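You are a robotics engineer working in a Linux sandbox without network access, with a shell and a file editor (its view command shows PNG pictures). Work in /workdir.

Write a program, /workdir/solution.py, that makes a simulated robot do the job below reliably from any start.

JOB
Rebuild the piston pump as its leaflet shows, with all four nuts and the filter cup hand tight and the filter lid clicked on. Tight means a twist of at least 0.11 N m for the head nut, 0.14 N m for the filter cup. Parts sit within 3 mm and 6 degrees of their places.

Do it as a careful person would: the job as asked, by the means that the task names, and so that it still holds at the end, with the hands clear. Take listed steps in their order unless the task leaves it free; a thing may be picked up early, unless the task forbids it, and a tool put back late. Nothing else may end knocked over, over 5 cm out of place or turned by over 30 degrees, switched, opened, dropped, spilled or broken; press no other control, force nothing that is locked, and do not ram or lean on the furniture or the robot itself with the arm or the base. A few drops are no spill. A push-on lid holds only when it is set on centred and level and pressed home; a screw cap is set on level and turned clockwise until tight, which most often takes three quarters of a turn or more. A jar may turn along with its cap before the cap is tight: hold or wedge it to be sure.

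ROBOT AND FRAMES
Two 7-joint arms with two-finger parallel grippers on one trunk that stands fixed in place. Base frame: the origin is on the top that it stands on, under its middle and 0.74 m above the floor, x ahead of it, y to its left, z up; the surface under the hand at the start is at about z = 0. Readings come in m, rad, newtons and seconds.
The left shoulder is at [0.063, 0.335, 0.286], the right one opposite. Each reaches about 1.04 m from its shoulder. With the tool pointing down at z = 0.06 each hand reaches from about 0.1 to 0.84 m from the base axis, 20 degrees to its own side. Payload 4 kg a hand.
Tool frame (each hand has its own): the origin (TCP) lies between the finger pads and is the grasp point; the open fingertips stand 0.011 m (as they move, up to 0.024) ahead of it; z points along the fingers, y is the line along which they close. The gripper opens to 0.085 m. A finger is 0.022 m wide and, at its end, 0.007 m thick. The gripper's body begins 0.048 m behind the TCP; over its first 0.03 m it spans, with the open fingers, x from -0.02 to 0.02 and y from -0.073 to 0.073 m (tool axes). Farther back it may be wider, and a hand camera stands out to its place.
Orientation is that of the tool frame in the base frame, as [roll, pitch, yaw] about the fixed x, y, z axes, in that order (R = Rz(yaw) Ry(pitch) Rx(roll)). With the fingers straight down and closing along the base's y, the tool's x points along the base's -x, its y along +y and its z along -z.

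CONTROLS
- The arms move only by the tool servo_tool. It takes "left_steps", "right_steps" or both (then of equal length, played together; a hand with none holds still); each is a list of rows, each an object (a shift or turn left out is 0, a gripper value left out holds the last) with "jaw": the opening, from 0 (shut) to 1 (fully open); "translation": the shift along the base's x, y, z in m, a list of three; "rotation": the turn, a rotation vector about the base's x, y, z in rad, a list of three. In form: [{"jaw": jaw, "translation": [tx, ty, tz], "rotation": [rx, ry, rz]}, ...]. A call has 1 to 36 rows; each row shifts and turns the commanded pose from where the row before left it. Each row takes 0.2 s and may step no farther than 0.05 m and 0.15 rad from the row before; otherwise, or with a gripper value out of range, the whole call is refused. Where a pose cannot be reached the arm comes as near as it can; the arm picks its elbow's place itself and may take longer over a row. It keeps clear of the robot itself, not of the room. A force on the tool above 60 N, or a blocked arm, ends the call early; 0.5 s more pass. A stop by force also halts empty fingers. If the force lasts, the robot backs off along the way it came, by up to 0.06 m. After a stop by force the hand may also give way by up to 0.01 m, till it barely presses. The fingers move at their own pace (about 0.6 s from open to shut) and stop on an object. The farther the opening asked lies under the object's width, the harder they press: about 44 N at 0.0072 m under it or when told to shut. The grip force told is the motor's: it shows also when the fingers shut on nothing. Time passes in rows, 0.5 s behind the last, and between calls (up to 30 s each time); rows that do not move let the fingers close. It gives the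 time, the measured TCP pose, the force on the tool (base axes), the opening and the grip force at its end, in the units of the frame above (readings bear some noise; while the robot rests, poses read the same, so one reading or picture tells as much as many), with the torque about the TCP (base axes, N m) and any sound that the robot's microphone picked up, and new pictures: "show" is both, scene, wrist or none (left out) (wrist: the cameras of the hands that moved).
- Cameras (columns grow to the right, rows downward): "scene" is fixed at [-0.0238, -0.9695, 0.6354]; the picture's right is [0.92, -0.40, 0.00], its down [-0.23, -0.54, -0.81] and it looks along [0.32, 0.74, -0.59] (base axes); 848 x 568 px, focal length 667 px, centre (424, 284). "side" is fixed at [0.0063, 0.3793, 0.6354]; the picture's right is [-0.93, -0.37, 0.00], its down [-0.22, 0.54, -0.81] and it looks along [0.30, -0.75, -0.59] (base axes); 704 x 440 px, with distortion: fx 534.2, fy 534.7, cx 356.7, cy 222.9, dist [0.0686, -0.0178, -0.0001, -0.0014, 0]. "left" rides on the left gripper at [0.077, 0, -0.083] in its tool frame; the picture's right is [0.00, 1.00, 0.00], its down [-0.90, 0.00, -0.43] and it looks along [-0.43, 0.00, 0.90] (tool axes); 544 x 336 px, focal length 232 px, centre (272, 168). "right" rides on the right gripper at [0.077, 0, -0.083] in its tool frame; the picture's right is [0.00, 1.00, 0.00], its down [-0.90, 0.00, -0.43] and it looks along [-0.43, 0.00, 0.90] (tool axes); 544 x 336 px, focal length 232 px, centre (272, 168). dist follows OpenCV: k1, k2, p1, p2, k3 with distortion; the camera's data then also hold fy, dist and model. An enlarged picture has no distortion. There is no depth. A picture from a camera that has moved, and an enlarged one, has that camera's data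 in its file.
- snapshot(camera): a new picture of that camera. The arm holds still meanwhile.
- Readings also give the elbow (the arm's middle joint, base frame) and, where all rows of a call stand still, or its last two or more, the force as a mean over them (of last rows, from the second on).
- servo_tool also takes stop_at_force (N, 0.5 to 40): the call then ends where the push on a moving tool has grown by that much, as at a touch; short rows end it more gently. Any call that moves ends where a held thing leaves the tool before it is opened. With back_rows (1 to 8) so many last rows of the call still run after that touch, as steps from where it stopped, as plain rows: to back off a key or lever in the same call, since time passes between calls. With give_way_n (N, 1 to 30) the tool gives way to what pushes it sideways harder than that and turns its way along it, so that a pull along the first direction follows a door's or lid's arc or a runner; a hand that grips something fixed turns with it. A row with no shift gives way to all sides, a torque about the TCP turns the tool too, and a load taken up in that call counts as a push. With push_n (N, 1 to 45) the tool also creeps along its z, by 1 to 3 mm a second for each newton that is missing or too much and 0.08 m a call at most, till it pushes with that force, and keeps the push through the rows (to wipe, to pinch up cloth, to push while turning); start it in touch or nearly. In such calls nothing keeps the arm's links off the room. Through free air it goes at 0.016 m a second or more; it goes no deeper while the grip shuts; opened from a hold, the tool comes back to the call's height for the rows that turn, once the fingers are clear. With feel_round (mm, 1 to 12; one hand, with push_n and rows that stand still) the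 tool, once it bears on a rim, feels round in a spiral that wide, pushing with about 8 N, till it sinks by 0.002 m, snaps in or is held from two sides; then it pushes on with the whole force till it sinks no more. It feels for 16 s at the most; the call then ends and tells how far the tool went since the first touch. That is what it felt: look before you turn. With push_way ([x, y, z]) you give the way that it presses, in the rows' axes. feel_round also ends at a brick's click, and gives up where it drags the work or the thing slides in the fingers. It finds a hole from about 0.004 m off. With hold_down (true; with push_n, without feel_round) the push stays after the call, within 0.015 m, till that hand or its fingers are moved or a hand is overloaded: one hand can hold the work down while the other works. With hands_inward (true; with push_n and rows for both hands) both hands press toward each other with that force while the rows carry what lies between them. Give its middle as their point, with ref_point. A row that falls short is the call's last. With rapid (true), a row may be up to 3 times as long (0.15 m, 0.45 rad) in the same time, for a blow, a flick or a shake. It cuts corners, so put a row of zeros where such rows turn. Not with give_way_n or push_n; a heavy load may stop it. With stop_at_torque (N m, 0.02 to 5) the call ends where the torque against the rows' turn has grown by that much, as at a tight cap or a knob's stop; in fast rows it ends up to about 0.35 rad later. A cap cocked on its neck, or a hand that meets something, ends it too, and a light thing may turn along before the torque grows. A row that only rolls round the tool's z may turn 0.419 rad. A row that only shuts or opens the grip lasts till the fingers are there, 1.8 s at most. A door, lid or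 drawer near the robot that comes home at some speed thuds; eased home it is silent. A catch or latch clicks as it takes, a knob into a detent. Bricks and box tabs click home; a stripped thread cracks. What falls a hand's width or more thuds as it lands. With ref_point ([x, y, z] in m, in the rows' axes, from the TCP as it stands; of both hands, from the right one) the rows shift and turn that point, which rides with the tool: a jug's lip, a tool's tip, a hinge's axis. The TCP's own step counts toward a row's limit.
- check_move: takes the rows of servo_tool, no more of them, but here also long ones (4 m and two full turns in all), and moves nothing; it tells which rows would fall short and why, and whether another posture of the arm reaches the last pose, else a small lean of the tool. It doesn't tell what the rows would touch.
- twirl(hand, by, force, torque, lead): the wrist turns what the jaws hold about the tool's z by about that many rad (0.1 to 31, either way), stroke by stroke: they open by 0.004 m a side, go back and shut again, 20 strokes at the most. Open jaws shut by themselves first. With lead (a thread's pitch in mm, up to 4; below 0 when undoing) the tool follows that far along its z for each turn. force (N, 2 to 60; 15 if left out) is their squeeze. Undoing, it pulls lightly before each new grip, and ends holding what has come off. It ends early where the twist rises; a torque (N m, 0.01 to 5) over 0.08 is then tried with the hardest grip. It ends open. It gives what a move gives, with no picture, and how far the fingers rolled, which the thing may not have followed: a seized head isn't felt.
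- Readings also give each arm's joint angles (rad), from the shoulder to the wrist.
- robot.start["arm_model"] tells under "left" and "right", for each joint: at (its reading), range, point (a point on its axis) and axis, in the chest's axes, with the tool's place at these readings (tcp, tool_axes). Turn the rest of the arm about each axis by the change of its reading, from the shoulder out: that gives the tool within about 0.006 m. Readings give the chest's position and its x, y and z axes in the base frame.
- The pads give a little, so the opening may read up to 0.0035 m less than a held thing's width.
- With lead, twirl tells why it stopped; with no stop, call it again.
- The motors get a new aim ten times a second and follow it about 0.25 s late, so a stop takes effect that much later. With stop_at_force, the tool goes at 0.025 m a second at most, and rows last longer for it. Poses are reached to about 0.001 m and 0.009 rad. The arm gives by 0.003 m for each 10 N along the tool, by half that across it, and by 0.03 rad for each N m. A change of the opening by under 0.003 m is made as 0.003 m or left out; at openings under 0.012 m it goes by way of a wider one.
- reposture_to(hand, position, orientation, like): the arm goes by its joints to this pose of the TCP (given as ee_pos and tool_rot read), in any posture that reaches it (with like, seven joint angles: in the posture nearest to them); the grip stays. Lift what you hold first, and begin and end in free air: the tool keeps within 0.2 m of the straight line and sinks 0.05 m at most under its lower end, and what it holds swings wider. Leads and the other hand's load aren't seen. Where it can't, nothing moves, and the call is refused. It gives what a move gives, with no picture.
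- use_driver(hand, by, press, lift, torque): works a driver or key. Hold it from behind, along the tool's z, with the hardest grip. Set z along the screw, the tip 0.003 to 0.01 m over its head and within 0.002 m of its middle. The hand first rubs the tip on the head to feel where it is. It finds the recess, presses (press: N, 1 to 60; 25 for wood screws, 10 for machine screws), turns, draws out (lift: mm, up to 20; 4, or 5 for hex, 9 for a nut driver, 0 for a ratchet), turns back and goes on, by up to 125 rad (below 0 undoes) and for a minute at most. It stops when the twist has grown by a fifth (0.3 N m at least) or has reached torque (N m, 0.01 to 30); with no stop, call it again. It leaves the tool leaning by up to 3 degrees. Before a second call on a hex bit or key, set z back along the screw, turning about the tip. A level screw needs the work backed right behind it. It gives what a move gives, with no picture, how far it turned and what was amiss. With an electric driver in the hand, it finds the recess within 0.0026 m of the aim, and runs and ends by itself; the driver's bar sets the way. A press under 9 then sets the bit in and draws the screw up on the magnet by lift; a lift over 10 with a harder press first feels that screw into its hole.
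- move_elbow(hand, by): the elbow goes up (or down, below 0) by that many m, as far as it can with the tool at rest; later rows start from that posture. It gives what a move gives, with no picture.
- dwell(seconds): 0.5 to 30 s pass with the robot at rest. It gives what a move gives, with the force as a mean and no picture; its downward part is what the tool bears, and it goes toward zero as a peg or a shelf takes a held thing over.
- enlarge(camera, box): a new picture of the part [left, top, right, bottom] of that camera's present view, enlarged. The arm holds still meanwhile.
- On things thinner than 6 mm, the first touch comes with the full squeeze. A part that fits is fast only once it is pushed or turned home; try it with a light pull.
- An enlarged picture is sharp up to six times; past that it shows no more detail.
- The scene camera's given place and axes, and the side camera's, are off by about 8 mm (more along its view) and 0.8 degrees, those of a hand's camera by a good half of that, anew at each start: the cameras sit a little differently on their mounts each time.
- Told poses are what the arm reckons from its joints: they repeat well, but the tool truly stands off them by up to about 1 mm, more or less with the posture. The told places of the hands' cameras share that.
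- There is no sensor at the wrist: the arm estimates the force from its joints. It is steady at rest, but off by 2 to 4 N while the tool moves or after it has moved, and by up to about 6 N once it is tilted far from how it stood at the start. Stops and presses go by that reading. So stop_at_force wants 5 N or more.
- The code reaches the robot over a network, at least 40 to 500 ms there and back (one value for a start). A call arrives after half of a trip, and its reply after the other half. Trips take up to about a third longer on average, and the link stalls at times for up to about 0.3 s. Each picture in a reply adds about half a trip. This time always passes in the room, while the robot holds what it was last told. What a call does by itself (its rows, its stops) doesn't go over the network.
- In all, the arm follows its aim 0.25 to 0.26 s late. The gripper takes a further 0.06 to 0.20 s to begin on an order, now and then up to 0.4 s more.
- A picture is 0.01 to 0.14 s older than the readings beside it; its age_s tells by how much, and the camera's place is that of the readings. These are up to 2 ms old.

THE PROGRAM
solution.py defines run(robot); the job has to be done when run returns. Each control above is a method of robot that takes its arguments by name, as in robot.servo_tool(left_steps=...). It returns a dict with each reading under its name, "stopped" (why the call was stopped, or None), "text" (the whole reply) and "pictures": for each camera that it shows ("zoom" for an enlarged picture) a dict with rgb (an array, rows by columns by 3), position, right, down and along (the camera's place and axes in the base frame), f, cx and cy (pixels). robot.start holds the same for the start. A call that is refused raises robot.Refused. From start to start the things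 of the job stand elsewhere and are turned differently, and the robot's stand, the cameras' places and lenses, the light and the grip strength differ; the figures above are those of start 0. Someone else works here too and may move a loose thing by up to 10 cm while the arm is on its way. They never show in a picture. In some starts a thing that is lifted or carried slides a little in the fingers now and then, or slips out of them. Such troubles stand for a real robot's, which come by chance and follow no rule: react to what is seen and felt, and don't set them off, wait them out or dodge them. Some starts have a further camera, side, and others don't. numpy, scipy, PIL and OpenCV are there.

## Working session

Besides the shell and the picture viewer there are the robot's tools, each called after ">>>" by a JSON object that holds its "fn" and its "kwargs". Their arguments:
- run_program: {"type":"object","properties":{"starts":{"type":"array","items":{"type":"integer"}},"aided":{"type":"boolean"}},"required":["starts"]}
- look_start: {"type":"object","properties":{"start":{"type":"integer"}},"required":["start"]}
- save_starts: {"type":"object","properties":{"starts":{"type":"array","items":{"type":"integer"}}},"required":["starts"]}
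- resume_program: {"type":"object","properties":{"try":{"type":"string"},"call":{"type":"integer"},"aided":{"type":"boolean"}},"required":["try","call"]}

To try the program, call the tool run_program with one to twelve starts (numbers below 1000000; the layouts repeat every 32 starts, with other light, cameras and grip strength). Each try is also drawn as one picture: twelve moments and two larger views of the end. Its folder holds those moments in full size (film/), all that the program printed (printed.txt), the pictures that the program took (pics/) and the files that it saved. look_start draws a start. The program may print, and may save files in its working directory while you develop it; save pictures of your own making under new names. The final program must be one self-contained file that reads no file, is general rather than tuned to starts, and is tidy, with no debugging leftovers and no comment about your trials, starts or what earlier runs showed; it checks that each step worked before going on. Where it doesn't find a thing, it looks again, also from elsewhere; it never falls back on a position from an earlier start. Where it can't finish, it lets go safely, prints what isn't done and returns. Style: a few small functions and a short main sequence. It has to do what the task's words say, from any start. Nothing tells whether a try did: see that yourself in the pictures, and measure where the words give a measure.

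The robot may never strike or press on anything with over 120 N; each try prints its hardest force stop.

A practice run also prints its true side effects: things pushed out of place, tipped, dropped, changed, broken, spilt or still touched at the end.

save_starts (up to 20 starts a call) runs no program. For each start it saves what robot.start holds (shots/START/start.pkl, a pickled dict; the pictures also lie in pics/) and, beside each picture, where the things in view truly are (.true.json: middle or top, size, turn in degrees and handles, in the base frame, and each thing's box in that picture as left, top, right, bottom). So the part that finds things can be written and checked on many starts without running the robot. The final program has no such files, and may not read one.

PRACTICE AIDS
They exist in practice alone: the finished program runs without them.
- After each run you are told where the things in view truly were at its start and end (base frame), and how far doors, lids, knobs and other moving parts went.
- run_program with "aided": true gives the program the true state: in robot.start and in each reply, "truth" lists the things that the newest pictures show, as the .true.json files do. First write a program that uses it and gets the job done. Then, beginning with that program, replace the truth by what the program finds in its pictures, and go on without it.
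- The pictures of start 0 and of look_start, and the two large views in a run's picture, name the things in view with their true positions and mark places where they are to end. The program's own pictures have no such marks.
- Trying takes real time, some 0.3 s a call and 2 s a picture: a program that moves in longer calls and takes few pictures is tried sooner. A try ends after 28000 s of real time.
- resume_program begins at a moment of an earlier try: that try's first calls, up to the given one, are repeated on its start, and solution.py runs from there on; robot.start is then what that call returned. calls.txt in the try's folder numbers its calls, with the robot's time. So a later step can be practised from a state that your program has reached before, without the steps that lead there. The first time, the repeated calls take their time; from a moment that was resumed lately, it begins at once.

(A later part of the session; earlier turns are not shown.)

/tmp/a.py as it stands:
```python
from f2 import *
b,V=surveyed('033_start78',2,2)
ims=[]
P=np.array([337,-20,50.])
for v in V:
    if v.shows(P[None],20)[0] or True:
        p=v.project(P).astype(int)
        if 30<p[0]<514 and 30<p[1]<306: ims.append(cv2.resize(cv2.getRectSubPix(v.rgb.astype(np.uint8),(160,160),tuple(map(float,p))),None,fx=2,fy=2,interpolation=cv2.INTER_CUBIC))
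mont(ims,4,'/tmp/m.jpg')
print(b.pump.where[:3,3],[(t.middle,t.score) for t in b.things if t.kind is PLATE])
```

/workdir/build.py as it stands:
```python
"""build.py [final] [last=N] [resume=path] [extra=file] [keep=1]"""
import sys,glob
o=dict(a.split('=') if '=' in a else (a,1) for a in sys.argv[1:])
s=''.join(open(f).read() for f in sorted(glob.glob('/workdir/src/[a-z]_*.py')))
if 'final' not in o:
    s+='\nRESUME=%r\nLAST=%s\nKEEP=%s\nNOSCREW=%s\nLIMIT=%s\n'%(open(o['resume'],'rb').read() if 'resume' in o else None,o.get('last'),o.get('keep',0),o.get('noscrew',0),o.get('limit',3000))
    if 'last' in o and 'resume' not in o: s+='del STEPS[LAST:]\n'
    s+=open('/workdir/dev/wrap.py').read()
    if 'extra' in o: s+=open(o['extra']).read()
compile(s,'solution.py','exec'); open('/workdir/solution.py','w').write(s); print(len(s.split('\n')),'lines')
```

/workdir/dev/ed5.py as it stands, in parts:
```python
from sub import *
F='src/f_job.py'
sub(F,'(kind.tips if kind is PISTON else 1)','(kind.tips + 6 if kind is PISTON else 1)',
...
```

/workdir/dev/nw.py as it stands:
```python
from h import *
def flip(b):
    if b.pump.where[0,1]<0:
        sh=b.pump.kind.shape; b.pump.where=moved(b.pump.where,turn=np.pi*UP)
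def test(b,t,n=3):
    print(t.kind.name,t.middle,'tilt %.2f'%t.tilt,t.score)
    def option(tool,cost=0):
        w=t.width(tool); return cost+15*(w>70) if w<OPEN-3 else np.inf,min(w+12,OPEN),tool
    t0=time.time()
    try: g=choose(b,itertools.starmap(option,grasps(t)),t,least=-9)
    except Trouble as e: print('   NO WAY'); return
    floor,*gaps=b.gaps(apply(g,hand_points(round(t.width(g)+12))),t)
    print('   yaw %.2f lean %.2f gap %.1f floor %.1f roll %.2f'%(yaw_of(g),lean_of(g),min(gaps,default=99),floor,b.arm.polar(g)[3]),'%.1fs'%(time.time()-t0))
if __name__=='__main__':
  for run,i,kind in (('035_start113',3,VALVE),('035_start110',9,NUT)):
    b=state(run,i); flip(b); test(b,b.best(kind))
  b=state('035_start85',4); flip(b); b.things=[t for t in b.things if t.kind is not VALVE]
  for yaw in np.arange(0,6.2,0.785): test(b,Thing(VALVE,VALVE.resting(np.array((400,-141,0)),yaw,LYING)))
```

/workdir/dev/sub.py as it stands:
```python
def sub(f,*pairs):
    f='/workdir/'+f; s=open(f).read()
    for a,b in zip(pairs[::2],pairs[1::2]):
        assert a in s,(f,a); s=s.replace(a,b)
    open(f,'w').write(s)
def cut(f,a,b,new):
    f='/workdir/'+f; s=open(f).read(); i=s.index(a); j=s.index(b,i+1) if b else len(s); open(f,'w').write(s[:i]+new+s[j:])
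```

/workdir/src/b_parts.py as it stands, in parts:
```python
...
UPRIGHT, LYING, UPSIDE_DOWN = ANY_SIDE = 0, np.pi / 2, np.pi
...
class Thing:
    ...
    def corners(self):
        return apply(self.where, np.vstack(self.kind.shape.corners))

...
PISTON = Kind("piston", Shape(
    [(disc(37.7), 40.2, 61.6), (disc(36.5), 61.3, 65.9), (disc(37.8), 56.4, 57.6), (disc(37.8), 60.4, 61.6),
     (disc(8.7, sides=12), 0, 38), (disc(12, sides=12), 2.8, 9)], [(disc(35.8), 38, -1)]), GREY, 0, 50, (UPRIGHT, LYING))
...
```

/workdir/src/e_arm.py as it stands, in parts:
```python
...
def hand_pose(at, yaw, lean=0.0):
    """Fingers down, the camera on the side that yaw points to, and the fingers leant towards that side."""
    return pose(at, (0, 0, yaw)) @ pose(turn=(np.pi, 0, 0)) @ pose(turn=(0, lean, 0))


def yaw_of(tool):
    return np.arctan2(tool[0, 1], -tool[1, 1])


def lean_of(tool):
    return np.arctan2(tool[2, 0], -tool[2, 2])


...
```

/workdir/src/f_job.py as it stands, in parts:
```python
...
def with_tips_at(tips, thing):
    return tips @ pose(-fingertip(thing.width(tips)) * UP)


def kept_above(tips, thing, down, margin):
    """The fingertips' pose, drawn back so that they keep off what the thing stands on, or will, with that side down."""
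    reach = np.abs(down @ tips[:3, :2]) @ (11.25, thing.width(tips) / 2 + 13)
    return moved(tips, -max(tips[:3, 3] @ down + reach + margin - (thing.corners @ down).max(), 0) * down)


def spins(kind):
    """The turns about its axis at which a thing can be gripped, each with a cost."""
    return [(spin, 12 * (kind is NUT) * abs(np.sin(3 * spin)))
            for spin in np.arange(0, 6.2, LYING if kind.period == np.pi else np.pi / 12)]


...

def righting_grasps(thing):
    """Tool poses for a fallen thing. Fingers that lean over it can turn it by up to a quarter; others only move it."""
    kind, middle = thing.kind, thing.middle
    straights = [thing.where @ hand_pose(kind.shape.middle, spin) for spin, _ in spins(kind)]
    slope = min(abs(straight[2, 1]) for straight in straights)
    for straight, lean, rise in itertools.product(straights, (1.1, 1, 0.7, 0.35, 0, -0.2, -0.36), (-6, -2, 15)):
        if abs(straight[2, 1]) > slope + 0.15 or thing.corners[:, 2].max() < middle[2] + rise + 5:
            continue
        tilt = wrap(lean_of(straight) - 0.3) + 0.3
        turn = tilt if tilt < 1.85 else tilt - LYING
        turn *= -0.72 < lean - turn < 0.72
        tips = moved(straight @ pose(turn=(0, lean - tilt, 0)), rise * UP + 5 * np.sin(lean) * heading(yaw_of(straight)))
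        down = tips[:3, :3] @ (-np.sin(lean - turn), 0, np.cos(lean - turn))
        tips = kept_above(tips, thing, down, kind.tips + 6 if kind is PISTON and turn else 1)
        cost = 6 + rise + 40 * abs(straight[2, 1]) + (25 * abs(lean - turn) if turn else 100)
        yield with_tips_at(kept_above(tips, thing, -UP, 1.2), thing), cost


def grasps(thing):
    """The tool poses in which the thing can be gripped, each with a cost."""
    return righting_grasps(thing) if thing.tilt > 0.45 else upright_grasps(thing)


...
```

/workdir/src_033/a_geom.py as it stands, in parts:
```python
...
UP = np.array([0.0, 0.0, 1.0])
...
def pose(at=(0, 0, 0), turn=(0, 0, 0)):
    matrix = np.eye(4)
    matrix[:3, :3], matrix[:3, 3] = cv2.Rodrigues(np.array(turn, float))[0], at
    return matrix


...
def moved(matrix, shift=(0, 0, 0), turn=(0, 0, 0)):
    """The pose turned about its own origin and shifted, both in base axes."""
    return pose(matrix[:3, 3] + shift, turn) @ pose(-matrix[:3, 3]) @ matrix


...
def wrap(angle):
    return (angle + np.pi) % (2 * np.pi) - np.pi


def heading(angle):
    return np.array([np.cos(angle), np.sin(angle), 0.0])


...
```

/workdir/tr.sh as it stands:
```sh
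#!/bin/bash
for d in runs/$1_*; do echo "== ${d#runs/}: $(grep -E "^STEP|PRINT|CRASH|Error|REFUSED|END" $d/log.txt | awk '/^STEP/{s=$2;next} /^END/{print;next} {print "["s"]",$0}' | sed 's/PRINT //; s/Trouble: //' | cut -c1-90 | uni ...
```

```bash
cd /workdir/dev; python - <<'E'
from sub import *
cut('src/f_job.py','def righting_grasps','def grasps(','''def righting_grasps(thing):
    """Tool poses for a fallen thing. Fingers that lean over it can turn it by up to a quarter; others only move it."""
    kind, middle = thing.kind, thing.middle
    straights = [thing.where @ hand_pose(kind.shape.middle, spin) for spin, _ in spins(kind)]
    slope = min(abs(straight[2, 1]) for straight in straights)
    holds = [(lean, rise, 5 * np.sin(lean)) for lean in (1.1, 1, 0.7, 0.35, 0, -0.2, -0.36) for rise in (-6, -2, 15)]
    holds += [(lean, -4, across) for lean in (0.35, 0.15, 0, -0.15, -0.36) for across in (9, -9)]
    for straight, (lean, rise, across) in itertools.product(straights, holds):
        if abs(straight[2, 1]) > slope + 0.15 or thing.corners[:, 2].max() < middle[2] + rise + 5:
            continue
        tilt = wrap(lean_of(straight) - 0.3) + 0.3
        turn = tilt if tilt < 1.85 else tilt - LYING
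        turn *= abs(lean - turn) < 0.72
        tips = moved(straight @ pose(turn=(0, lean - tilt, 0)), rise * UP + across * heading(yaw_of(straight)))
        down = tips[:3, :3] @ (-np.sin(lean - turn), 0, np.cos(lean - turn))
        tips = kept_above(tips, thing, down, kind.tips + 6 if kind is PISTON and turn else 1)
        cost = 6 + rise + 15 * (abs(across) > 5) + 40 * abs(straight[2, 1]) + (25 * abs(lean - turn) if turn else 100)
        yield with_tips_at(kept_above(tips, thing, -UP, 1.2), thing), cost


''')
E
python nw.py; cat a.py | head -60
```

```text
disc valve [ 250.09 -192.35    7.39] tilt 0.00 0.529341599507775
   yaw 2.87 lean 0.12 gap 2.6 floor 6.1 roll 2.36 0.8s
head nut [ 279.75 -292.35    7.39] tilt 1.57 0.5368296819567733
   yaw 0.01 lean -0.20 gap 6.1 floor 1.7 roll -0.13 0.0s
disc valve [ 400.  -141.     7.5] tilt 1.57 1.0
   yaw 1.57 lean 1.00 gap -5.9 floor 1.5 roll 1.83 0.4s
disc valve [ 400.  -141.     7.5] tilt 1.57 1.0
   yaw 2.36 lean 1.00 gap -1.1 floor 1.5 roll 2.37 0.4s
disc valve [ 400.  -141.     7.5] tilt 1.57 1.0
   yaw -0.00 lean -0.36 gap -1.6 floor 1.7 roll -0.39 0.3s
disc valve [ 400.  -141.     7.5] tilt 1.57 1.0
   yaw 0.78 lean -0.20 gap -6.9 floor 1.7 roll 0.24 0.2s
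disc valve [ 400.  -141.     7.5] tilt 1.57 1.0
   yaw 1.57 lean 0.35 gap -5.5 floor 1.7 roll 1.35 0.4s
disc valve [ 400.  -141.     7.5] tilt 1.57 1.0
   yaw -0.79 lean -0.36 gap -0.6 floor 1.7 roll -1.02 0.4s
disc valve [ 400.  -141.     7.5] tilt 1.57 1.0
   yaw -0.00 lean -0.36 gap -1.5 floor 1.7 roll -0.39 0.3s
disc valve [ 400.  -141.     7.5] tilt 1.57 1.0
   yaw 0.78 lean -0.00 gap -7.0 floor 6.0 roll 0.28 0.2s
from h import *
b=state('033_start91',9); t=[t for t in b.things if t.kind is NUT and t.middle[0]<40][0]
def opt(thing):
    def option(tool,cost=0):
        width=thing.width(tool); return cost+15*(width>70) if width<82 else np.inf,min(width+12,OPEN),tool
    t0=time.time(); tool=choose(b,itertools.starmap(option,grasps(thing)),thing,least=-3)
    print(thing.kind.name,'tilt %.2f'%thing.tilt,b.arm.polar(tool),'roll %.2f'%tool[2,1],'w %.1f'%thing.width(tool),b.gaps(apply(tool,hand_points(round(option(tool)[1]))),thing).round(1),'%.1fs'%(time.time()-t0)); return tool
opt(t)
b=state('033_start101',1); b.things+=[Thing(PISTON,PISTON.resting(np.array([251.75,-92.7,0]),2.7603,LYING))]; opt(b.things[-1])
b=state('033_start78',2)
def chain(th):
    for n in range(5):
        tool=opt(th); b.load=Thing(th.kind,as_gripped(th,tool)); b.arm.reading['right_gripper_width']=th.width(tool)/1e3
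        try:
            step=[s for s in STEPS if s.kind is th.kind][0]; p=choose(b,ways_to_place(b,step)); print('   place',b.arm.polar(p)); return
        except Trouble:
            t0=time.time(); p=choose(b,ways_to_lay(b)); th=Thing(th.kind,p@b.load.where); print('   lay',b.arm.polar(p),th.middle,'tilt %.2f foot %.1f'%(th.tilt,th.foot),'%.1fs'%(time.time()-t0))
for k,at,yaw,tilt,spin in [(PLATE,(327,-25,12),LYING,LYING,LYING),(PLATE,(327,-25,12),-LYING,LYING,LYING),(PLATE,(400,60,0),0.4,np.pi,0),(PLATE,(400,60,0),0.4,0.25,0.6),(PLATE,(400,60,0),0.4,2.98,0.6),(HEAD,(400,60,0),0.4,2.7,0),(LID,(400,60,0),0.4,np.pi,0),(CUP,(400,60,0),0.4,np.pi,0)]:
    print('==',k.name,tilt); b.things=[t for t in b.things if t.kind is not k and norm(t.middle[:2]-at[:2])>70]; chain(Thing(k,k.resting(np.array(at),yaw,tilt,spin)))
```

```bash
cd /workdir; python build.py limit=2700
```

```text
1438 lines
```

>>> {"fn": "run_program", "kwargs": {"starts": [102,85,110,113,114,115,116,118,119,120,121,125]}}

```text
start 102: the program ran to its end; ended at 2257 s after 1129 calls; force stops 0; side effects: none; picture: runs/036_start102/film.png
truly, at the start (base frame, m): finned cylinder middle [0.119, -0.116, 0.022], turned 149.0 degrees; piston middle [0.504, 0.059, 0.033], turned -40.0 degrees; valve plate middle [0.419, -0.07, 0.016], turned -103.0 degrees; disc valve middle [0.25, -0.151, 0.008], turned 65.0 degrees; disc valve middle [0.457, -0.164, 0.008], turned -52.0 degrees; cylinder head middle [0.19, 0.076, 0.018], turned -12.0 degrees; pleated filter middle [0.146, -0.463, 0.013], turned 128.0 degrees; head nut middle [0.182, -0.407, 0.008], turned 29.0 degrees; head nut middle [0.487, -0.357, 0.008], turned 172.0 degrees; head nut middle [0.482, -0.294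, 0.008], turned 23.0 degrees; head nut middle [0.421, -0.298, 0.008], turned 116.0 degrees; filter cup middle [0.115, -0.229, 0.015], turned 174.0 degrees; filter lid middle [0.365, -0.489, 0.009], turned -118.0 degrees; pump leaflet middle [0.614, -0.205, 0.133], turned -90.0 degrees; light switch rocker middle [0.736, -0.4, 0.453], turned to 7.0 degrees (shut -7.0, open 7.0); short plate rest middle [0.419, -0.07, 0.006], turned -103.0 degrees
truly, at the end (base frame, m): finned cylinder middle [0.331, -0.205, 0.072], turned 90.0 degrees; piston middle [0.33, -0.205, 0.057], turned -145.0 degrees; valve plate middle [0.33, -0.205, 0.098], turned -90.0 degrees; disc valve middle [0.33, -0.216, 0.106], turned -14.0 degrees; disc valve middle [0.33, -0.195, 0.106], turned -12.0 degrees; cylinder head middle [0.33, -0.204, 0.119], turned -90.0 degrees; pleated filter middle [0.329, -0.192, 0.176], turned -124.0 degrees; head nut middle [0.349, -0.235, 0.13], turned 106.0 degrees; head nut middle [0.311, -0.235, 0.13], turned -144.0 degrees; head nut middle [0.311, -0.175, 0.13], turned -135.0 degrees; head nut middle [0.349, -0.175, 0.13], turned 162.0 degrees; filter cup middle [0.33, -0.204, 0.143], turned 95.0 degrees; filter lid middle [0.33, -0.207, 0.177], turned 3.0 degrees; clutch leaflet middle [0.613, 0.55, 0.133], turned -90.0 degrees
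truly, parts that move: light switch rocker turns from -7 (shut) to 7 (open) degrees: 7 at the start, 7 to 7 on the way, 7 at the end

start 85: the program ran to its end; ended at 1110 s after 601 calls; force stops 0; side effects: none; picture: runs/036_start85/film.png
truly, at the start (base frame, m): finned cylinder middle [0.191, 0.008, 0.022], turned -86.0 degrees; piston middle [0.49, 0.181, 0.033], turned -1.0 degrees; valve plate middle [0.431, 0.041, 0.016], turned -119.0 degrees; disc valve middle [0.404, -0.434, 0.008], turned 158.0 degrees; disc valve middle [0.46, -0.212, 0.008], turned 49.0 degrees; cylinder head middle [0.27, 0.096, 0.018], turned 96.0 degrees; pleated filter middle [0.216, -0.109, 0.013], turned 79.0 degrees; head nut middle [0.453, -0.426, 0.008], turned 60.0 degrees; head nut middle [0.326, -0.24, 0.008], turned -90.0 degrees; head nut middle [0.486, -0.437, 0.008], turned -91.0 degrees; head nut middle [0.486, -0.145, 0.008], turned -64.0 degrees; filter cup middle [0.386, -0.261, 0.015], turned -97.0 degrees; filter lid middle [0.015, -0.222, 0.009], turned -18.0 degrees; pump leaflet middle [0.614, -0.105, 0.133], turned -90.0 degrees; short plate rest middle [0.431, 0.041, 0.006], turned -119.0 degrees; pump crankcase middle [0.338, -0.105, 0.067], turned -90.0 degrees
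truly, at the end (base frame, m): finned cylinder middle [0.33, -0.104, 0.072], turned -90.0 degrees; piston middle [0.33, -0.105, 0.057], turned -11.0 degrees; valve plate middle [0.331, -0.105, 0.098], turned -90.0 degrees; disc valve middle [0.331, -0.116, 0.106], turned -143.0 degrees; disc valve middle [0.331, -0.094, 0.106], turned 76.0 degrees; cylinder head middle [0.331, -0.105, 0.119], turned 90.0 degrees; pleated filter middle [0.331, -0.105, 0.152], turned 107.0 degrees; head nut middle [0.311, -0.135, 0.13], turned 151.0 degrees; head nut middle [0.311, -0.075, 0.13], turned -21.0 degrees; head nut middle [0.349, -0.075, 0.13], turned -27.0 degrees; head nut middle [0.349, -0.135, 0.13], turned -141.0 degrees; filter cup middle [0.331, -0.105, 0.143], turned -13.0 degrees; filter lid middle [0.331, -0.105, 0.162], turned -168.0 degrees; pump crankcase middle [0.338, -0.105, 0.067], turned -90.0 degrees; short plate rest middle [0.431, 0.042, 0.006], turned -119.0 degrees; pump leaflet middle [0.614, -0.105, 0.133], turned -90.0 degrees
truly, parts that move: light switch rocker turns from -7 (shut) to 7 (open) degrees: 7 at the start, 7 to 7 on the way, 7 at the end

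start 110: the program ran to its end; ended at 1466 s after 750 calls; force stops 0; side effects: none; picture: runs/036_start110/film.png
truly, at the start (base frame, m): finned cylinder middle [0.145, 0.028, 0.022], turned 28.0 degrees; piston middle [0.225, 0.226, 0.033], turned -104.0 degrees; valve plate middle [0.338, 0.083, 0.016], turned -113.0 degrees; disc valve middle [0.33, -0.15, 0.008], turned -63.0 degrees; disc valve middle [0.186, -0.131, 0.008], turned 113.0 degrees; cylinder head middle [0.248, 0.132, 0.018], turned 94.0 degrees; pleated filter middle [0.424, -0.21, 0.013], turned -94.0 degrees; head nut middle [0.44, -0.267, 0.008], turned -109.0 degrees; head nut middle [0.395, -0.305, 0.008], turned -97.0 degrees; head nut middle [0.279, -0.292, 0.007], turned 88.0 degrees; head nut middle [0.408, -0.095, 0.008], turned -8.0 degrees; filter cup middle [-0.013, -0.243, 0.015], turned -105.0 degrees; filter lid middle [0.327, -0.321, 0.009], turned -54.0 degrees; pump leaflet middle [0.554, 0.048, 0.133], turned -92.0 degrees; pump crankcase middle [0.288, -0.055, 0.067], turned -90.0 degrees; short plate rest middle [0.338, 0.083, 0.006], turned -113.0 degrees
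truly, at the end (base frame, m): finned cylinder middle [0.28, -0.054, 0.072], turned 90.0 degrees; piston middle [0.28, -0.055, 0.057], turned -126.0 degrees; valve plate middle [0.28, -0.054, 0.098], turned -90.0 degrees; disc valve middle [0.28, -0.065, 0.106], turned -42.0 degrees; disc valve middle [0.28, -0.042, 0.106], turned 114.0 degrees; cylinder head middle [0.28, -0.054, 0.119], turned 90.0 degrees; pleated filter middle [0.424, -0.21, 0.013], turned -94.0 degrees; head nut middle [0.261, -0.085, 0.13], turned -161.0 degrees; head nut middle [0.261, -0.025, 0.13], turned -31.0 degrees; head nut middle [0.299, -0.025, 0.13], turned 23.0 degrees; head nut middle [0.299, -0.085, 0.13], turned -31.0 degrees; filter cup middle [-0.013, -0.243, 0.015], turned -105.0 degrees; filter lid middle [0.327, -0.321, 0.009], turned -54.0 degrees; pump crankcase middle [0.288, -0.055, 0.067], turned -90.0 degrees; short plate rest middle [0.338, 0.083, 0.006], turned -113.0 degrees; pump leaflet middle [0.554, 0.048, 0.133], turned -92.0 degrees

start 113: the program ran to its end; ended at 1217 s after 549 calls; force stops 0; side effects: none; picture: runs/036_start113/film.png
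truly, at the start (base frame, m): finned cylinder middle [0.245, -0.069, 0.022], turned -90.0 degrees; piston middle [0.222, 0.038, 0.033], turned 60.0 degrees; valve plate middle [0.351, -0.074, 0.016], turned -96.0 degrees; disc valve middle [0.251, -0.193, 0.008], turned 162.0 degrees; disc valve middle [0.148, -0.409, 0.008], turned 129.0 degrees; cylinder head middle [0.127, -0.178, 0.018], turned -134.0 degrees; pleated filter middle [0.441, -0.368, 0.013], turned -33.0 degrees; head nut middle [0.183, -0.288, 0.008], turned -1.0 degrees; head nut middle [0.341, -0.332, 0.008], turned 94.0 degrees; head nut middle [0.34, -0.477, 0.008], turned 135.0 degrees; head nut middle [0.151, -0.484, 0.008], turned -9.0 degrees; filter cup middle [0.463, -0.265, 0.015], turned 27.0 degrees; filter lid middle [0.433, -0.504, 0.009], turned 90.0 degrees; pump leaflet middle [0.614, -0.205, 0.133], turned -90.0 degrees; light switch rocker middle [0.736, -0.4, 0.453], turned to 7.0 degrees (shut -7.0, open 7.0); pegged nut block middle [0.255, -0.395, 0.009], turned -90.0 degrees
truly, at the end (base frame, m): finned cylinder middle [0.33, -0.205, 0.072], turned -90.0 degrees; piston middle [0.33, -0.205, 0.057], turned 7.0 degrees; valve plate middle [0.33, -0.206, 0.098], turned -90.0 degrees; disc valve middle [0.33, -0.217, 0.106], turned 96.0 degrees; disc valve middle [0.33, -0.194, 0.106], turned 125.0 degrees; cylinder head middle [0.33, -0.205, 0.119], turned -91.0 degrees; pleated filter middle [0.33, -0.206, 0.152], turned -47.0 degrees; head nut middle [0.311, -0.175, 0.13], turned -83.0 degrees; head nut middle [0.311, -0.235, 0.13], turned 149.0 degrees; head nut middle [0.349, -0.175, 0.13], turned -150.0 degrees; head nut middle [0.349, -0.235, 0.13], turned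 96.0 degrees; filter cup middle [0.33, -0.205, 0.143], turned 92.0 degrees; filter lid middle [0.33, -0.205, 0.162], turned 136.0 degrees; pump crankcase middle [0.338, -0.205, 0.067], turned -90.0 degrees; short plate rest middle [0.351, -0.074, 0.006], turned -96.0 degrees; pump leaflet middle [0.614, -0.205, 0.133], turned -90.0 degrees
truly, parts that move: light switch rocker turns from -7 (shut) to 7 (open) degrees: 7 at the start, 7 to 7 on the way, 7 at the end

start 114: the program ran to its end; ended at 1147 s after 615 calls; force stops 0; side effects: none; picture: runs/036_start114/film.png
truly, at the start (base frame, m): finned cylinder middle [0.201, 0.063, 0.022], turned 0.0 degrees; piston middle [0.382, 0.174, 0.033], turned -123.0 degrees; valve plate middle [0.371, 0.084, 0.016], turned -93.0 degrees; disc valve middle [0.434, -0.038, 0.008], turned 22.0 degrees; disc valve middle [0.439, -0.227, 0.008], turned 24.0 degrees; cylinder head middle [0.259, 0.192, 0.018], turned 110.0 degrees; pleated filter middle [0.12, -0.236, 0.013], turned -159.0 degrees; head nut middle [0.219, -0.108, 0.008], turned 112.0 degrees; head nut middle [0.322, -0.149, 0.008], turned 112.0 degrees; head nut middle [0.48, 0.005, 0.008], turned 136.0 degrees; head nut middle [0.335, -0.255, 0.019], turned 90.0 degrees; filter cup middle [0.131, -0.119, 0.015], turned 83.0 degrees; filter lid middle [0.465, -0.326, 0.009], turned -90.0 degrees; pump leaflet middle [0.607, -0.043, 0.133], turned -89.0 degrees; short plate rest middle [0.371, 0.084, 0.006], turned -93.0 degrees; pump crankcase middle [0.338, -0.055, 0.067], turned -90.0 degrees
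truly, at the end (base frame, m): finned cylinder middle [0.33, -0.054, 0.072], turned -90.0 degrees; piston middle [0.33, -0.054, 0.057], turned -138.0 degrees; valve plate middle [0.33, -0.054, 0.098], turned -90.0 degrees; disc valve middle [0.33, -0.043, 0.106], turned 113.0 degrees; disc valve middle [0.33, -0.066, 0.106], turned 52.0 degrees; cylinder head middle [0.331, -0.054, 0.119], turned 90.0 degrees; pleated filter middle [0.331, -0.054, 0.152], turned -170.0 degrees; head nut middle [0.349, -0.085, 0.13], turned 96.0 degrees; head nut middle [0.311, -0.025, 0.13], turned 99.0 degrees; head nut middle [0.311, -0.085, 0.13], turned 30.0 degrees; head nut middle [0.349, -0.025, 0.13], turned 153.0 degrees; filter cup middle [0.331, -0.054, 0.143], turned 107.0 degrees; filter lid middle [0.331, -0.054, 0.162], turned -46.0 degrees; pump crankcase middle [0.338, -0.055, 0.067], turned -90.0 degrees; short plate rest middle [0.37, 0.084, 0.006], turned -93.0 degrees; pump leaflet middle [0.607, -0.043, 0.133], turned -89.0 degrees

start 115: the program ran to its end; ended at 1269 s after 609 calls; force stops 0; side effects: none; picture: runs/036_start115/film.png
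truly, at the start (base frame, m): finned cylinder middle [0.231, 0.135, 0.022], turned 21.0 degrees; piston middle [0.41, 0.021, 0.033], turned -88.0 degrees; valve plate middle [0.342, 0.026, 0.016], turned -95.0 degrees; disc valve middle [0.414, -0.289, 0.008], turned 140.0 degrees; disc valve middle [0.282, -0.387, 0.008], turned -99.0 degrees; cylinder head middle [0.244, 0.032, 0.018], turned 43.0 degrees; pleated filter middle [0.482, -0.371, 0.013], turned -21.0 degrees; head nut middle [0.382, -0.21, 0.008], turned -140.0 degrees; head nut middle [0.323, -0.409, 0.008], turned 41.0 degrees; head nut middle [0.186, -0.382, 0.008], turned -76.0 degrees; head nut middle [0.185, -0.413, 0.008], turned 15.0 degrees; filter cup middle [0.387, -0.377, 0.015], turned -135.0 degrees; filter lid middle [0.095, -0.182, 0.009], turned 53.0 degrees; pump leaflet middle [0.614, -0.105, 0.133], turned -90.0 degrees; pump crankcase middle [0.338, -0.105, 0.067], turned -90.0 degrees; short plate rest middle [0.342, 0.026, 0.006], turned -95.0 degrees
truly, at the end (base frame, m): finned cylinder middle [0.331, -0.104, 0.072], turned 90.0 degrees; piston middle [0.331, -0.105, 0.057], turned -87.0 degrees; valve plate middle [0.331, -0.104, 0.098], turned -90.0 degrees; disc valve middle [0.331, -0.093, 0.106], turned 162.0 degrees; disc valve middle [0.331, -0.115, 0.106], turned 102.0 degrees; cylinder head middle [0.331, -0.104, 0.119], turned 90.0 degrees; pleated filter middle [0.331, -0.104, 0.152], turned 112.0 degrees; head nut middle [0.311, -0.075, 0.13], turned -138.0 degrees; head nut middle [0.349, -0.135, 0.13], turned 102.0 degrees; head nut middle [0.311, -0.135, 0.13], turned -86.0 degrees; head nut middle [0.349, -0.075, 0.13], turned 97.0 degrees; filter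 cup middle [0.331, -0.104, 0.143], turned -107.0 degrees; filter lid middle [0.331, -0.104, 0.162], turned 70.0 degrees; pump crankcase middle [0.338, -0.105, 0.067], turned -90.0 degrees; short plate rest middle [0.342, 0.027, 0.006], turned -95.0 degrees; pump leaflet middle [0.614, -0.105, 0.133], turned -90.0 degrees

start 116: the program ran to its end; ended at 1256 s after 622 calls; force stops 0; side effects: none; picture: runs/036_start116/film.png
truly, at the start (base frame, m): finned cylinder middle [0.185, -0.444, 0.022], turned 147.0 degrees; piston middle [0.477, -0.105, 0.033], turned 139.0 degrees; valve plate middle [0.353, -0.235, 0.016], turned -94.0 degrees; disc valve middle [0.441, -0.338, 0.008], turned 163.0 degrees; disc valve middle [0.457, -0.372, 0.008], turned -121.0 degrees; cylinder head middle [0.255, -0.193, 0.018], turned 114.0 degrees; pleated filter middle [0.085, -0.601, 0.013], turned 66.0 degrees; head nut middle [0.26, -0.633, 0.019], turned 139.0 degrees; head nut middle [0.356, -0.552, 0.008], turned 112.0 degrees; head nut middle [0.145, -0.66, 0.008], turned 146.0 degrees; head nut middle [0.135, -0.54, 0.008], turned -162.0 degrees; filter cup middle [0.454, -0.551, 0.015], turned -168.0 degrees; filter lid middle [0.457, -0.696, 0.009], turned -93.0 degrees; pressure plate middle [0.405, 0.038, 0.024], turned -104.0 degrees; piston block middle [0.395, -0.143, 0.016], turned -90.0 degrees; pegged nut block middle [0.249, -0.639, 0.009], turned -85.0 degrees
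truly, at the end (base frame, m): finned cylinder middle [0.33, -0.404, 0.072], turned 90.0 degrees; piston middle [0.33, -0.404, 0.057], turned 99.0 degrees; valve plate middle [0.331, -0.405, 0.098], turned -90.0 degrees; disc valve middle [0.331, -0.394, 0.106], turned 165.0 degrees; disc valve middle [0.331, -0.417, 0.106], turned 178.0 degrees; cylinder head middle [0.33, -0.406, 0.119], turned 90.0 degrees; pleated filter middle [0.331, -0.405, 0.152], turned 100.0 degrees; head nut middle [0.349, -0.375, 0.13], turned 72.0 degrees; head nut middle [0.311, -0.435, 0.13], turned 12.0 degrees; head nut middle [0.349, -0.435, 0.13], turned 78.0 degrees; head nut middle [0.311, -0.375, 0.13], turned 139.0 degrees; filter cup middle [0.33, -0.406, 0.143], turned -175.0 degrees; filter lid middle [0.33, -0.406, 0.162], turned -61.0 degrees; pump crankcase middle [0.338, -0.405, 0.067], turned -90.0 degrees; short plate rest middle [0.353, -0.235, 0.006], turned -94.0 degrees; pump leaflet middle [0.613, -0.388, 0.133], turned -90.0 degrees

start 118: the program ran to its end; ended at 1470 s after 686 calls; force stops 0; side effects: none; picture: runs/036_start118/film.png
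truly, at the start (base frame, m): finned cylinder middle [0.276, 0.076, 0.022], turned 70.0 degrees; piston middle [0.463, -0.04, 0.033], turned -4.0 degrees; valve plate middle [0.388, 0.026, 0.016], turned -91.0 degrees; disc valve middle [0.485, -0.389, 0.008], turned -23.0 degrees; disc valve middle [0.197, -0.065, 0.008], turned 141.0 degrees; cylinder head middle [0.129, 0.015, 0.018], turned 53.0 degrees; pleated filter middle [0.45, -0.292, 0.013], turned 5.0 degrees; head nut middle [0.158, -0.192, 0.008], turned -73.0 degrees; head nut middle [0.448, -0.1, 0.008], turned 59.0 degrees; head nut middle [0.2, -0.193, 0.008], turned 17.0 degrees; head nut middle [0.236, -0.188, 0.008], turned -116.0 degrees; filter cup middle [0.441, -0.221, 0.015], turned 62.0 degrees; filter lid middle [0.344, -0.406, 0.009], turned -177.0 degrees; pump leaflet middle [0.604, -0.092, 0.133], turned -88.0 degrees; pump crankcase middle [0.338, -0.105, 0.067], turned -90.0 degrees; short plate rest middle [0.388, 0.026, 0.006], turned -91.0 degrees
truly, at the end (base frame, m): finned cylinder middle [0.327, -0.104, 0.072], turned 89.0 degrees; piston middle [0.328, -0.104, 0.057], turned -13.0 degrees; valve plate middle [0.328, -0.104, 0.098], turned -91.0 degrees; disc valve middle [0.327, -0.116, 0.106], turned 30.0 degrees; disc valve middle [0.328, -0.093, 0.106], turned 110.0 degrees; cylinder head middle [0.328, -0.104, 0.119], turned 89.0 degrees; pleated filter middle [0.327, -0.104, 0.152], turned 135.0 degrees; head nut middle [0.345, -0.135, 0.13], turned -20.0 degrees; head nut middle [0.307, -0.134, 0.13], turned 150.0 degrees; head nut middle [0.346, -0.075, 0.13], turned -90.0 degrees; head nut middle [0.308, -0.074, 0.13], turned -144.0 degrees; filter cup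 middle [0.328, -0.104, 0.143], turned 74.0 degrees; filter lid middle [0.328, -0.104, 0.162], turned -121.0 degrees; pump crankcase middle [0.335, -0.105, 0.067], turned -91.0 degrees; short plate rest middle [0.388, 0.026, 0.006], turned -91.0 degrees; pump leaflet middle [0.604, -0.092, 0.133], turned -88.0 degrees

start 119: the program ran to its end; ended at 1204 s after 629 calls; force stops 0; side effects: none; picture: runs/036_start119/film.png
truly, at the start (base frame, m): finned cylinder middle [0.191, 0.022, 0.022], turned -71.0 degrees; piston middle [0.378, 0.134, 0.033], turned -64.0 degrees; valve plate middle [0.364, -0.067, 0.016], turned -107.0 degrees; disc valve middle [0.234, -0.491, 0.008], turned 117.0 degrees; disc valve middle [0.264, -0.445, 0.019], turned 92.0 degrees; cylinder head middle [0.109, -0.189, 0.018], turned -135.0 degrees; pleated filter middle [0.396, -0.344, 0.013], turned 95.0 degrees; head nut middle [0.332, -0.383, 0.008], turned -42.0 degrees; head nut middle [0.465, -0.523, 0.008], turned 91.0 degrees; head nut middle [0.267, -0.088, 0.008], turned 64.0 degrees; head nut middle [0.166, -0.414, 0.008], turned 155.0 degrees; filter cup middle [0.096, -0.514, 0.015], turned -85.0 degrees; filter lid middle [0.215, -0.243, 0.009], turned 140.0 degrees; piston block middle [0.395, 0.057, 0.016], turned -90.0 degrees; pump leaflet middle [0.614, -0.205, 0.133], turned -90.0 degrees; short plate rest middle [0.364, -0.067, 0.006], turned -107.0 degrees
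truly, at the end (base frame, m): finned cylinder middle [0.33, -0.205, 0.072], turned -90.0 degrees; piston middle [0.331, -0.204, 0.057], turned 57.0 degrees; valve plate middle [0.33, -0.205, 0.098], turned -90.0 degrees; disc valve middle [0.33, -0.194, 0.106], turned 123.0 degrees; disc valve middle [0.331, -0.216, 0.106], turned 178.0 degrees; cylinder head middle [0.331, -0.205, 0.119], turned -90.0 degrees; pleated filter middle [0.331, -0.205, 0.152], turned 47.0 degrees; head nut middle [0.311, -0.235, 0.13], turned 23.0 degrees; head nut middle [0.349, -0.175, 0.13], turned 143.0 degrees; head nut middle [0.349, -0.235, 0.13], turned 27.0 degrees; head nut middle [0.311, -0.175, 0.13], turned -91.0 degrees; filter cup middle [0.331, -0.205, 0.143], turned 97.0 degrees; filter lid middle [0.331, -0.205, 0.162], turned 168.0 degrees; pump crankcase middle [0.338, -0.205, 0.067], turned -90.0 degrees; short plate rest middle [0.364, -0.067, 0.006], turned -107.0 degrees; pump leaflet middle [0.614, -0.205, 0.133], turned -90.0 degrees

start 120: the program ran to its end; ended at 1204 s after 605 calls; force stops 0; side effects: none; picture: runs/036_start120/film.png
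truly, at the start (base frame, m): finned cylinder middle [0.124, -0.152, 0.022], turned 63.0 degrees; piston middle [0.532, 0.233, 0.033], turned 13.0 degrees; valve plate middle [0.307, 0.041, 0.016], turned -96.0 degrees; disc valve middle [0.276, -0.201, 0.008], turned 172.0 degrees; disc valve middle [0.446, -0.291, 0.008], turned 56.0 degrees; cylinder head middle [0.228, 0.15, 0.018], turned 177.0 degrees; pleated filter middle [0.416, -0.229, 0.013], turned -4.0 degrees; head nut middle [0.241, -0.343, 0.019], turned -85.0 degrees; head nut middle [0.234, -0.146, 0.008], turned -130.0 degrees; head nut middle [0.152, -0.379, 0.008], turned -7.0 degrees; head nut middle [0.375, -0.338, 0.008], turned 153.0 degrees; filter cup middle [0.414, 0.031, 0.015], turned -75.0 degrees; filter lid middle [0.444, -0.385, 0.009], turned 79.0 degrees; pump leaflet middle [0.596, -0.094, 0.133], turned -90.0 degrees; pump crankcase middle [0.338, -0.105, 0.067], turned -90.0 degrees; short plate rest middle [0.307, 0.041, 0.006], turned -96.0 degrees
truly, at the end (base frame, m): finned cylinder middle [0.331, -0.105, 0.072], turned 90.0 degrees; piston middle [0.331, -0.104, 0.057], turned 42.0 degrees; valve plate middle [0.331, -0.105, 0.098], turned -90.0 degrees; disc valve middle [0.331, -0.093, 0.106], turned -171.0 degrees; disc valve middle [0.331, -0.116, 0.106], turned 75.0 degrees; cylinder head middle [0.33, -0.105, 0.119], turned 90.0 degrees; pleated filter middle [0.33, -0.105, 0.152], turned -51.0 degrees; head nut middle [0.311, -0.135, 0.13], turned -27.0 degrees; head nut middle [0.311, -0.075, 0.13], turned -138.0 degrees; head nut middle [0.349, -0.135, 0.13], turned 37.0 degrees; head nut middle [0.349, -0.075, 0.13], turned -145.0 degrees; filter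 cup middle [0.33, -0.105, 0.143], turned -21.0 degrees; filter lid middle [0.33, -0.105, 0.162], turned 126.0 degrees; pump crankcase middle [0.338, -0.105, 0.067], turned -90.0 degrees; short plate rest middle [0.307, 0.041, 0.006], turned -96.0 degrees; pump leaflet middle [0.596, -0.094, 0.133], turned -90.0 degrees

start 121: the program ran to its end; ended at 1028 s after 566 calls; force stops 0; side effects: none; picture: runs/036_start121/film.png
truly, at the start (base frame, m): finned cylinder middle [0.471, 0.232, 0.022], turned -10.0 degrees; piston middle [0.41, -0.078, 0.033], turned 76.0 degrees; valve plate middle [0.379, 0.084, 0.016], turned -79.0 degrees; disc valve middle [0.192, -0.056, 0.008], turned -29.0 degrees; disc valve middle [0.183, -0.168, 0.019], turned -90.0 degrees; cylinder head middle [0.237, 0.198, 0.018], turned -12.0 degrees; pleated filter middle [0.311, -0.19, 0.013], turned -26.0 degrees; head nut middle [0.422, -0.336, 0.008], turned -89.0 degrees; head nut middle [0.136, -0.039, 0.008], turned 132.0 degrees; head nut middle [0.132, 0.036, 0.008], turned 3.0 degrees; head nut middle [0.206, -0.122, 0.008], turned -180.0 degrees; filter cup middle [0.103, -0.136, 0.015], turned 143.0 degrees; filter lid middle [0.356, -0.357, 0.009], turned -123.0 degrees; pump leaflet middle [0.558, -0.052, 0.133], turned -93.0 degrees; short plate rest middle [0.379, 0.084, 0.006], turned -79.0 degrees; piston block middle [0.345, 0.207, 0.016], turned -90.0 degrees
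truly, at the end (base frame, m): finned cylinder middle [0.28, -0.055, 0.072], turned 90.0 degrees; piston middle [0.28, -0.054, 0.057], turned 94.0 degrees; valve plate middle [0.28, -0.055, 0.098], turned -90.0 degrees; disc valve middle [0.28, -0.066, 0.106], turned -100.0 degrees; disc valve middle [0.279, -0.044, 0.106], turned -87.0 degrees; cylinder head middle [0.28, -0.055, 0.119], turned -90.0 degrees; pleated filter middle [0.281, -0.055, 0.152], turned 75.0 degrees; head nut middle [0.299, -0.025, 0.13], turned -34.0 degrees; head nut middle [0.261, -0.025, 0.13], turned 94.0 degrees; head nut middle [0.299, -0.085, 0.13], turned -29.0 degrees; head nut middle [0.261, -0.085, 0.13], turned 23.0 degrees; filter cup middle [0.28, -0.055, 0.143], turned 163.0 degrees; filter lid middle [0.28, -0.055, 0.162], turned -63.0 degrees; pump crankcase middle [0.288, -0.055, 0.067], turned -90.0 degrees; short plate rest middle [0.379, 0.084, 0.006], turned -79.0 degrees; pump leaflet middle [0.558, -0.052, 0.133], turned -93.0 degrees

start 125: the program ran to its end; ended at 322 s after 150 calls; force stops 0; side effects: pump plate is still touched; picture: runs/036_start125/film.png
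truly, at the start (base frame, m): finned cylinder middle [0.225, 0.175, 0.022], turned 87.0 degrees; piston middle [0.161, 0.032, 0.033], turned 94.0 degrees; valve plate middle [0.378, 0.098, 0.016], turned -94.0 degrees; disc valve middle [0.194, -0.306, 0.019], turned -178.0 degrees; disc valve middle [0.267, 0.103, 0.008], turned 46.0 degrees; cylinder head middle [0.108, -0.07, 0.018], turned -78.0 degrees; pleated filter middle [0.408, -0.049, 0.013], turned 125.0 degrees; head nut middle [0.231, -0.152, 0.008], turned 151.0 degrees; head nut middle [0.203, -0.274, 0.019], turned -73.0 degrees; head nut middle [0.193, -0.357, 0.008], turned 138.0 degrees; head nut middle [0.417, -0.157, 0.008], turned 125.0 degrees; filter cup middle [0.381, -0.238, 0.015], turned -68.0 degrees; filter lid middle [0.342, -0.339, 0.009], turned -148.0 degrees; pump leaflet middle [0.564, -0.055, 0.133], turned -90.0 degrees; pump crankcase middle [0.288, -0.055, 0.067], turned -90.0 degrees; short plate rest middle [0.378, 0.098, 0.006], turned -94.0 degrees
truly, at the end (base frame, m): finned cylinder middle [0.28, -0.055, 0.072], turned 90.0 degrees; piston middle [0.28, -0.054, 0.057], turned 79.0 degrees; valve plate middle [0.296, -0.178, 0.303], turned 74.0 degrees; disc valve middle [0.194, -0.306, 0.019], turned -178.0 degrees; disc valve middle [0.267, 0.103, 0.008], turned 46.0 degrees; cylinder head middle [0.108, -0.07, 0.018], turned -78.0 degrees; pleated filter middle [0.408, -0.049, 0.013], turned 125.0 degrees; head nut middle [0.231, -0.152, 0.008], turned 151.0 degrees; head nut middle [0.203, -0.274, 0.019], turned -73.0 degrees; head nut middle [0.193, -0.357, 0.008], turned 138.0 degrees; head nut middle [0.417, -0.157, 0.008], turned 125.0 degrees; filter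 cup middle [0.381, -0.238, 0.015], turned -68.0 degrees; filter lid middle [0.342, -0.339, 0.009], turned -148.0 degrees; pump crankcase middle [0.288, -0.055, 0.067], turned -90.0 degrees; pegged nut block middle [0.205, -0.245, 0.009], turned -90.0 degrees; pump leaflet middle [0.564, -0.055, 0.133], turned -90.0 degrees
```

```bash
cd /workdir; ./tr.sh 036 2>&1 | head -150
```

```text
== 036_start102: 2 [1] the piston is not where it was seen. 2 [5] the cylinder head was not recognised in the fingers. 2 [7] the head nut does not go into its place. [9] the pump was not recognised. 2 [10] the filter cup was not recognised in the fingers. [12] the filter lid is not seen on the pump. 2 [12] no filter lid was found. [12] CRASH Traceback (most recent call last): [12]     if time.time() - T0 > LIMIT: raise TimeoutError('real time limit') [12] TimeoutError: real time limit END real 2704 
== 036_start110: 4 [10] the hand finds no way to the place. [10] the filter cup is not where it was seen. 2 [10] the hand finds no way to the place. [10] Stopped: the filter cup could not be fitted. Not done: filter cup, pleated filter, fi END real 1894 
== 036_start113: END real 1689 
== 036_start114: [0] the finned cylinder is not where it was seen. END real 1681 
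== 036_start115: [10] the filter cup is not where it was seen. END real 1751 
== 036_start116: [5] the cylinder head is not where it was seen. END real 1812 
== 036_start118: 2 [0] the finned cylinder was not recognised in the fingers. [0] the finned cylinder is not where it was seen. [10] the filter cup left the fingers. END real 2001 
== 036_start119: [1] the piston left the fingers. END real 1752 
== 036_start120: [3] the disc valve is not where it was seen. END real 1798 
== 036_start121: END real 1550 
== 036_start125: [2] the valve plate left the fingers. 6 [2] the hand finds no way to the place. [2] Stopped: the valve plate could not be fitted. Not done: valve plate, disc valve, disc  END real 614 
== 036_start85: 2 [0] the finned cylinder was not recognised in the fingers. END real 1721 
```

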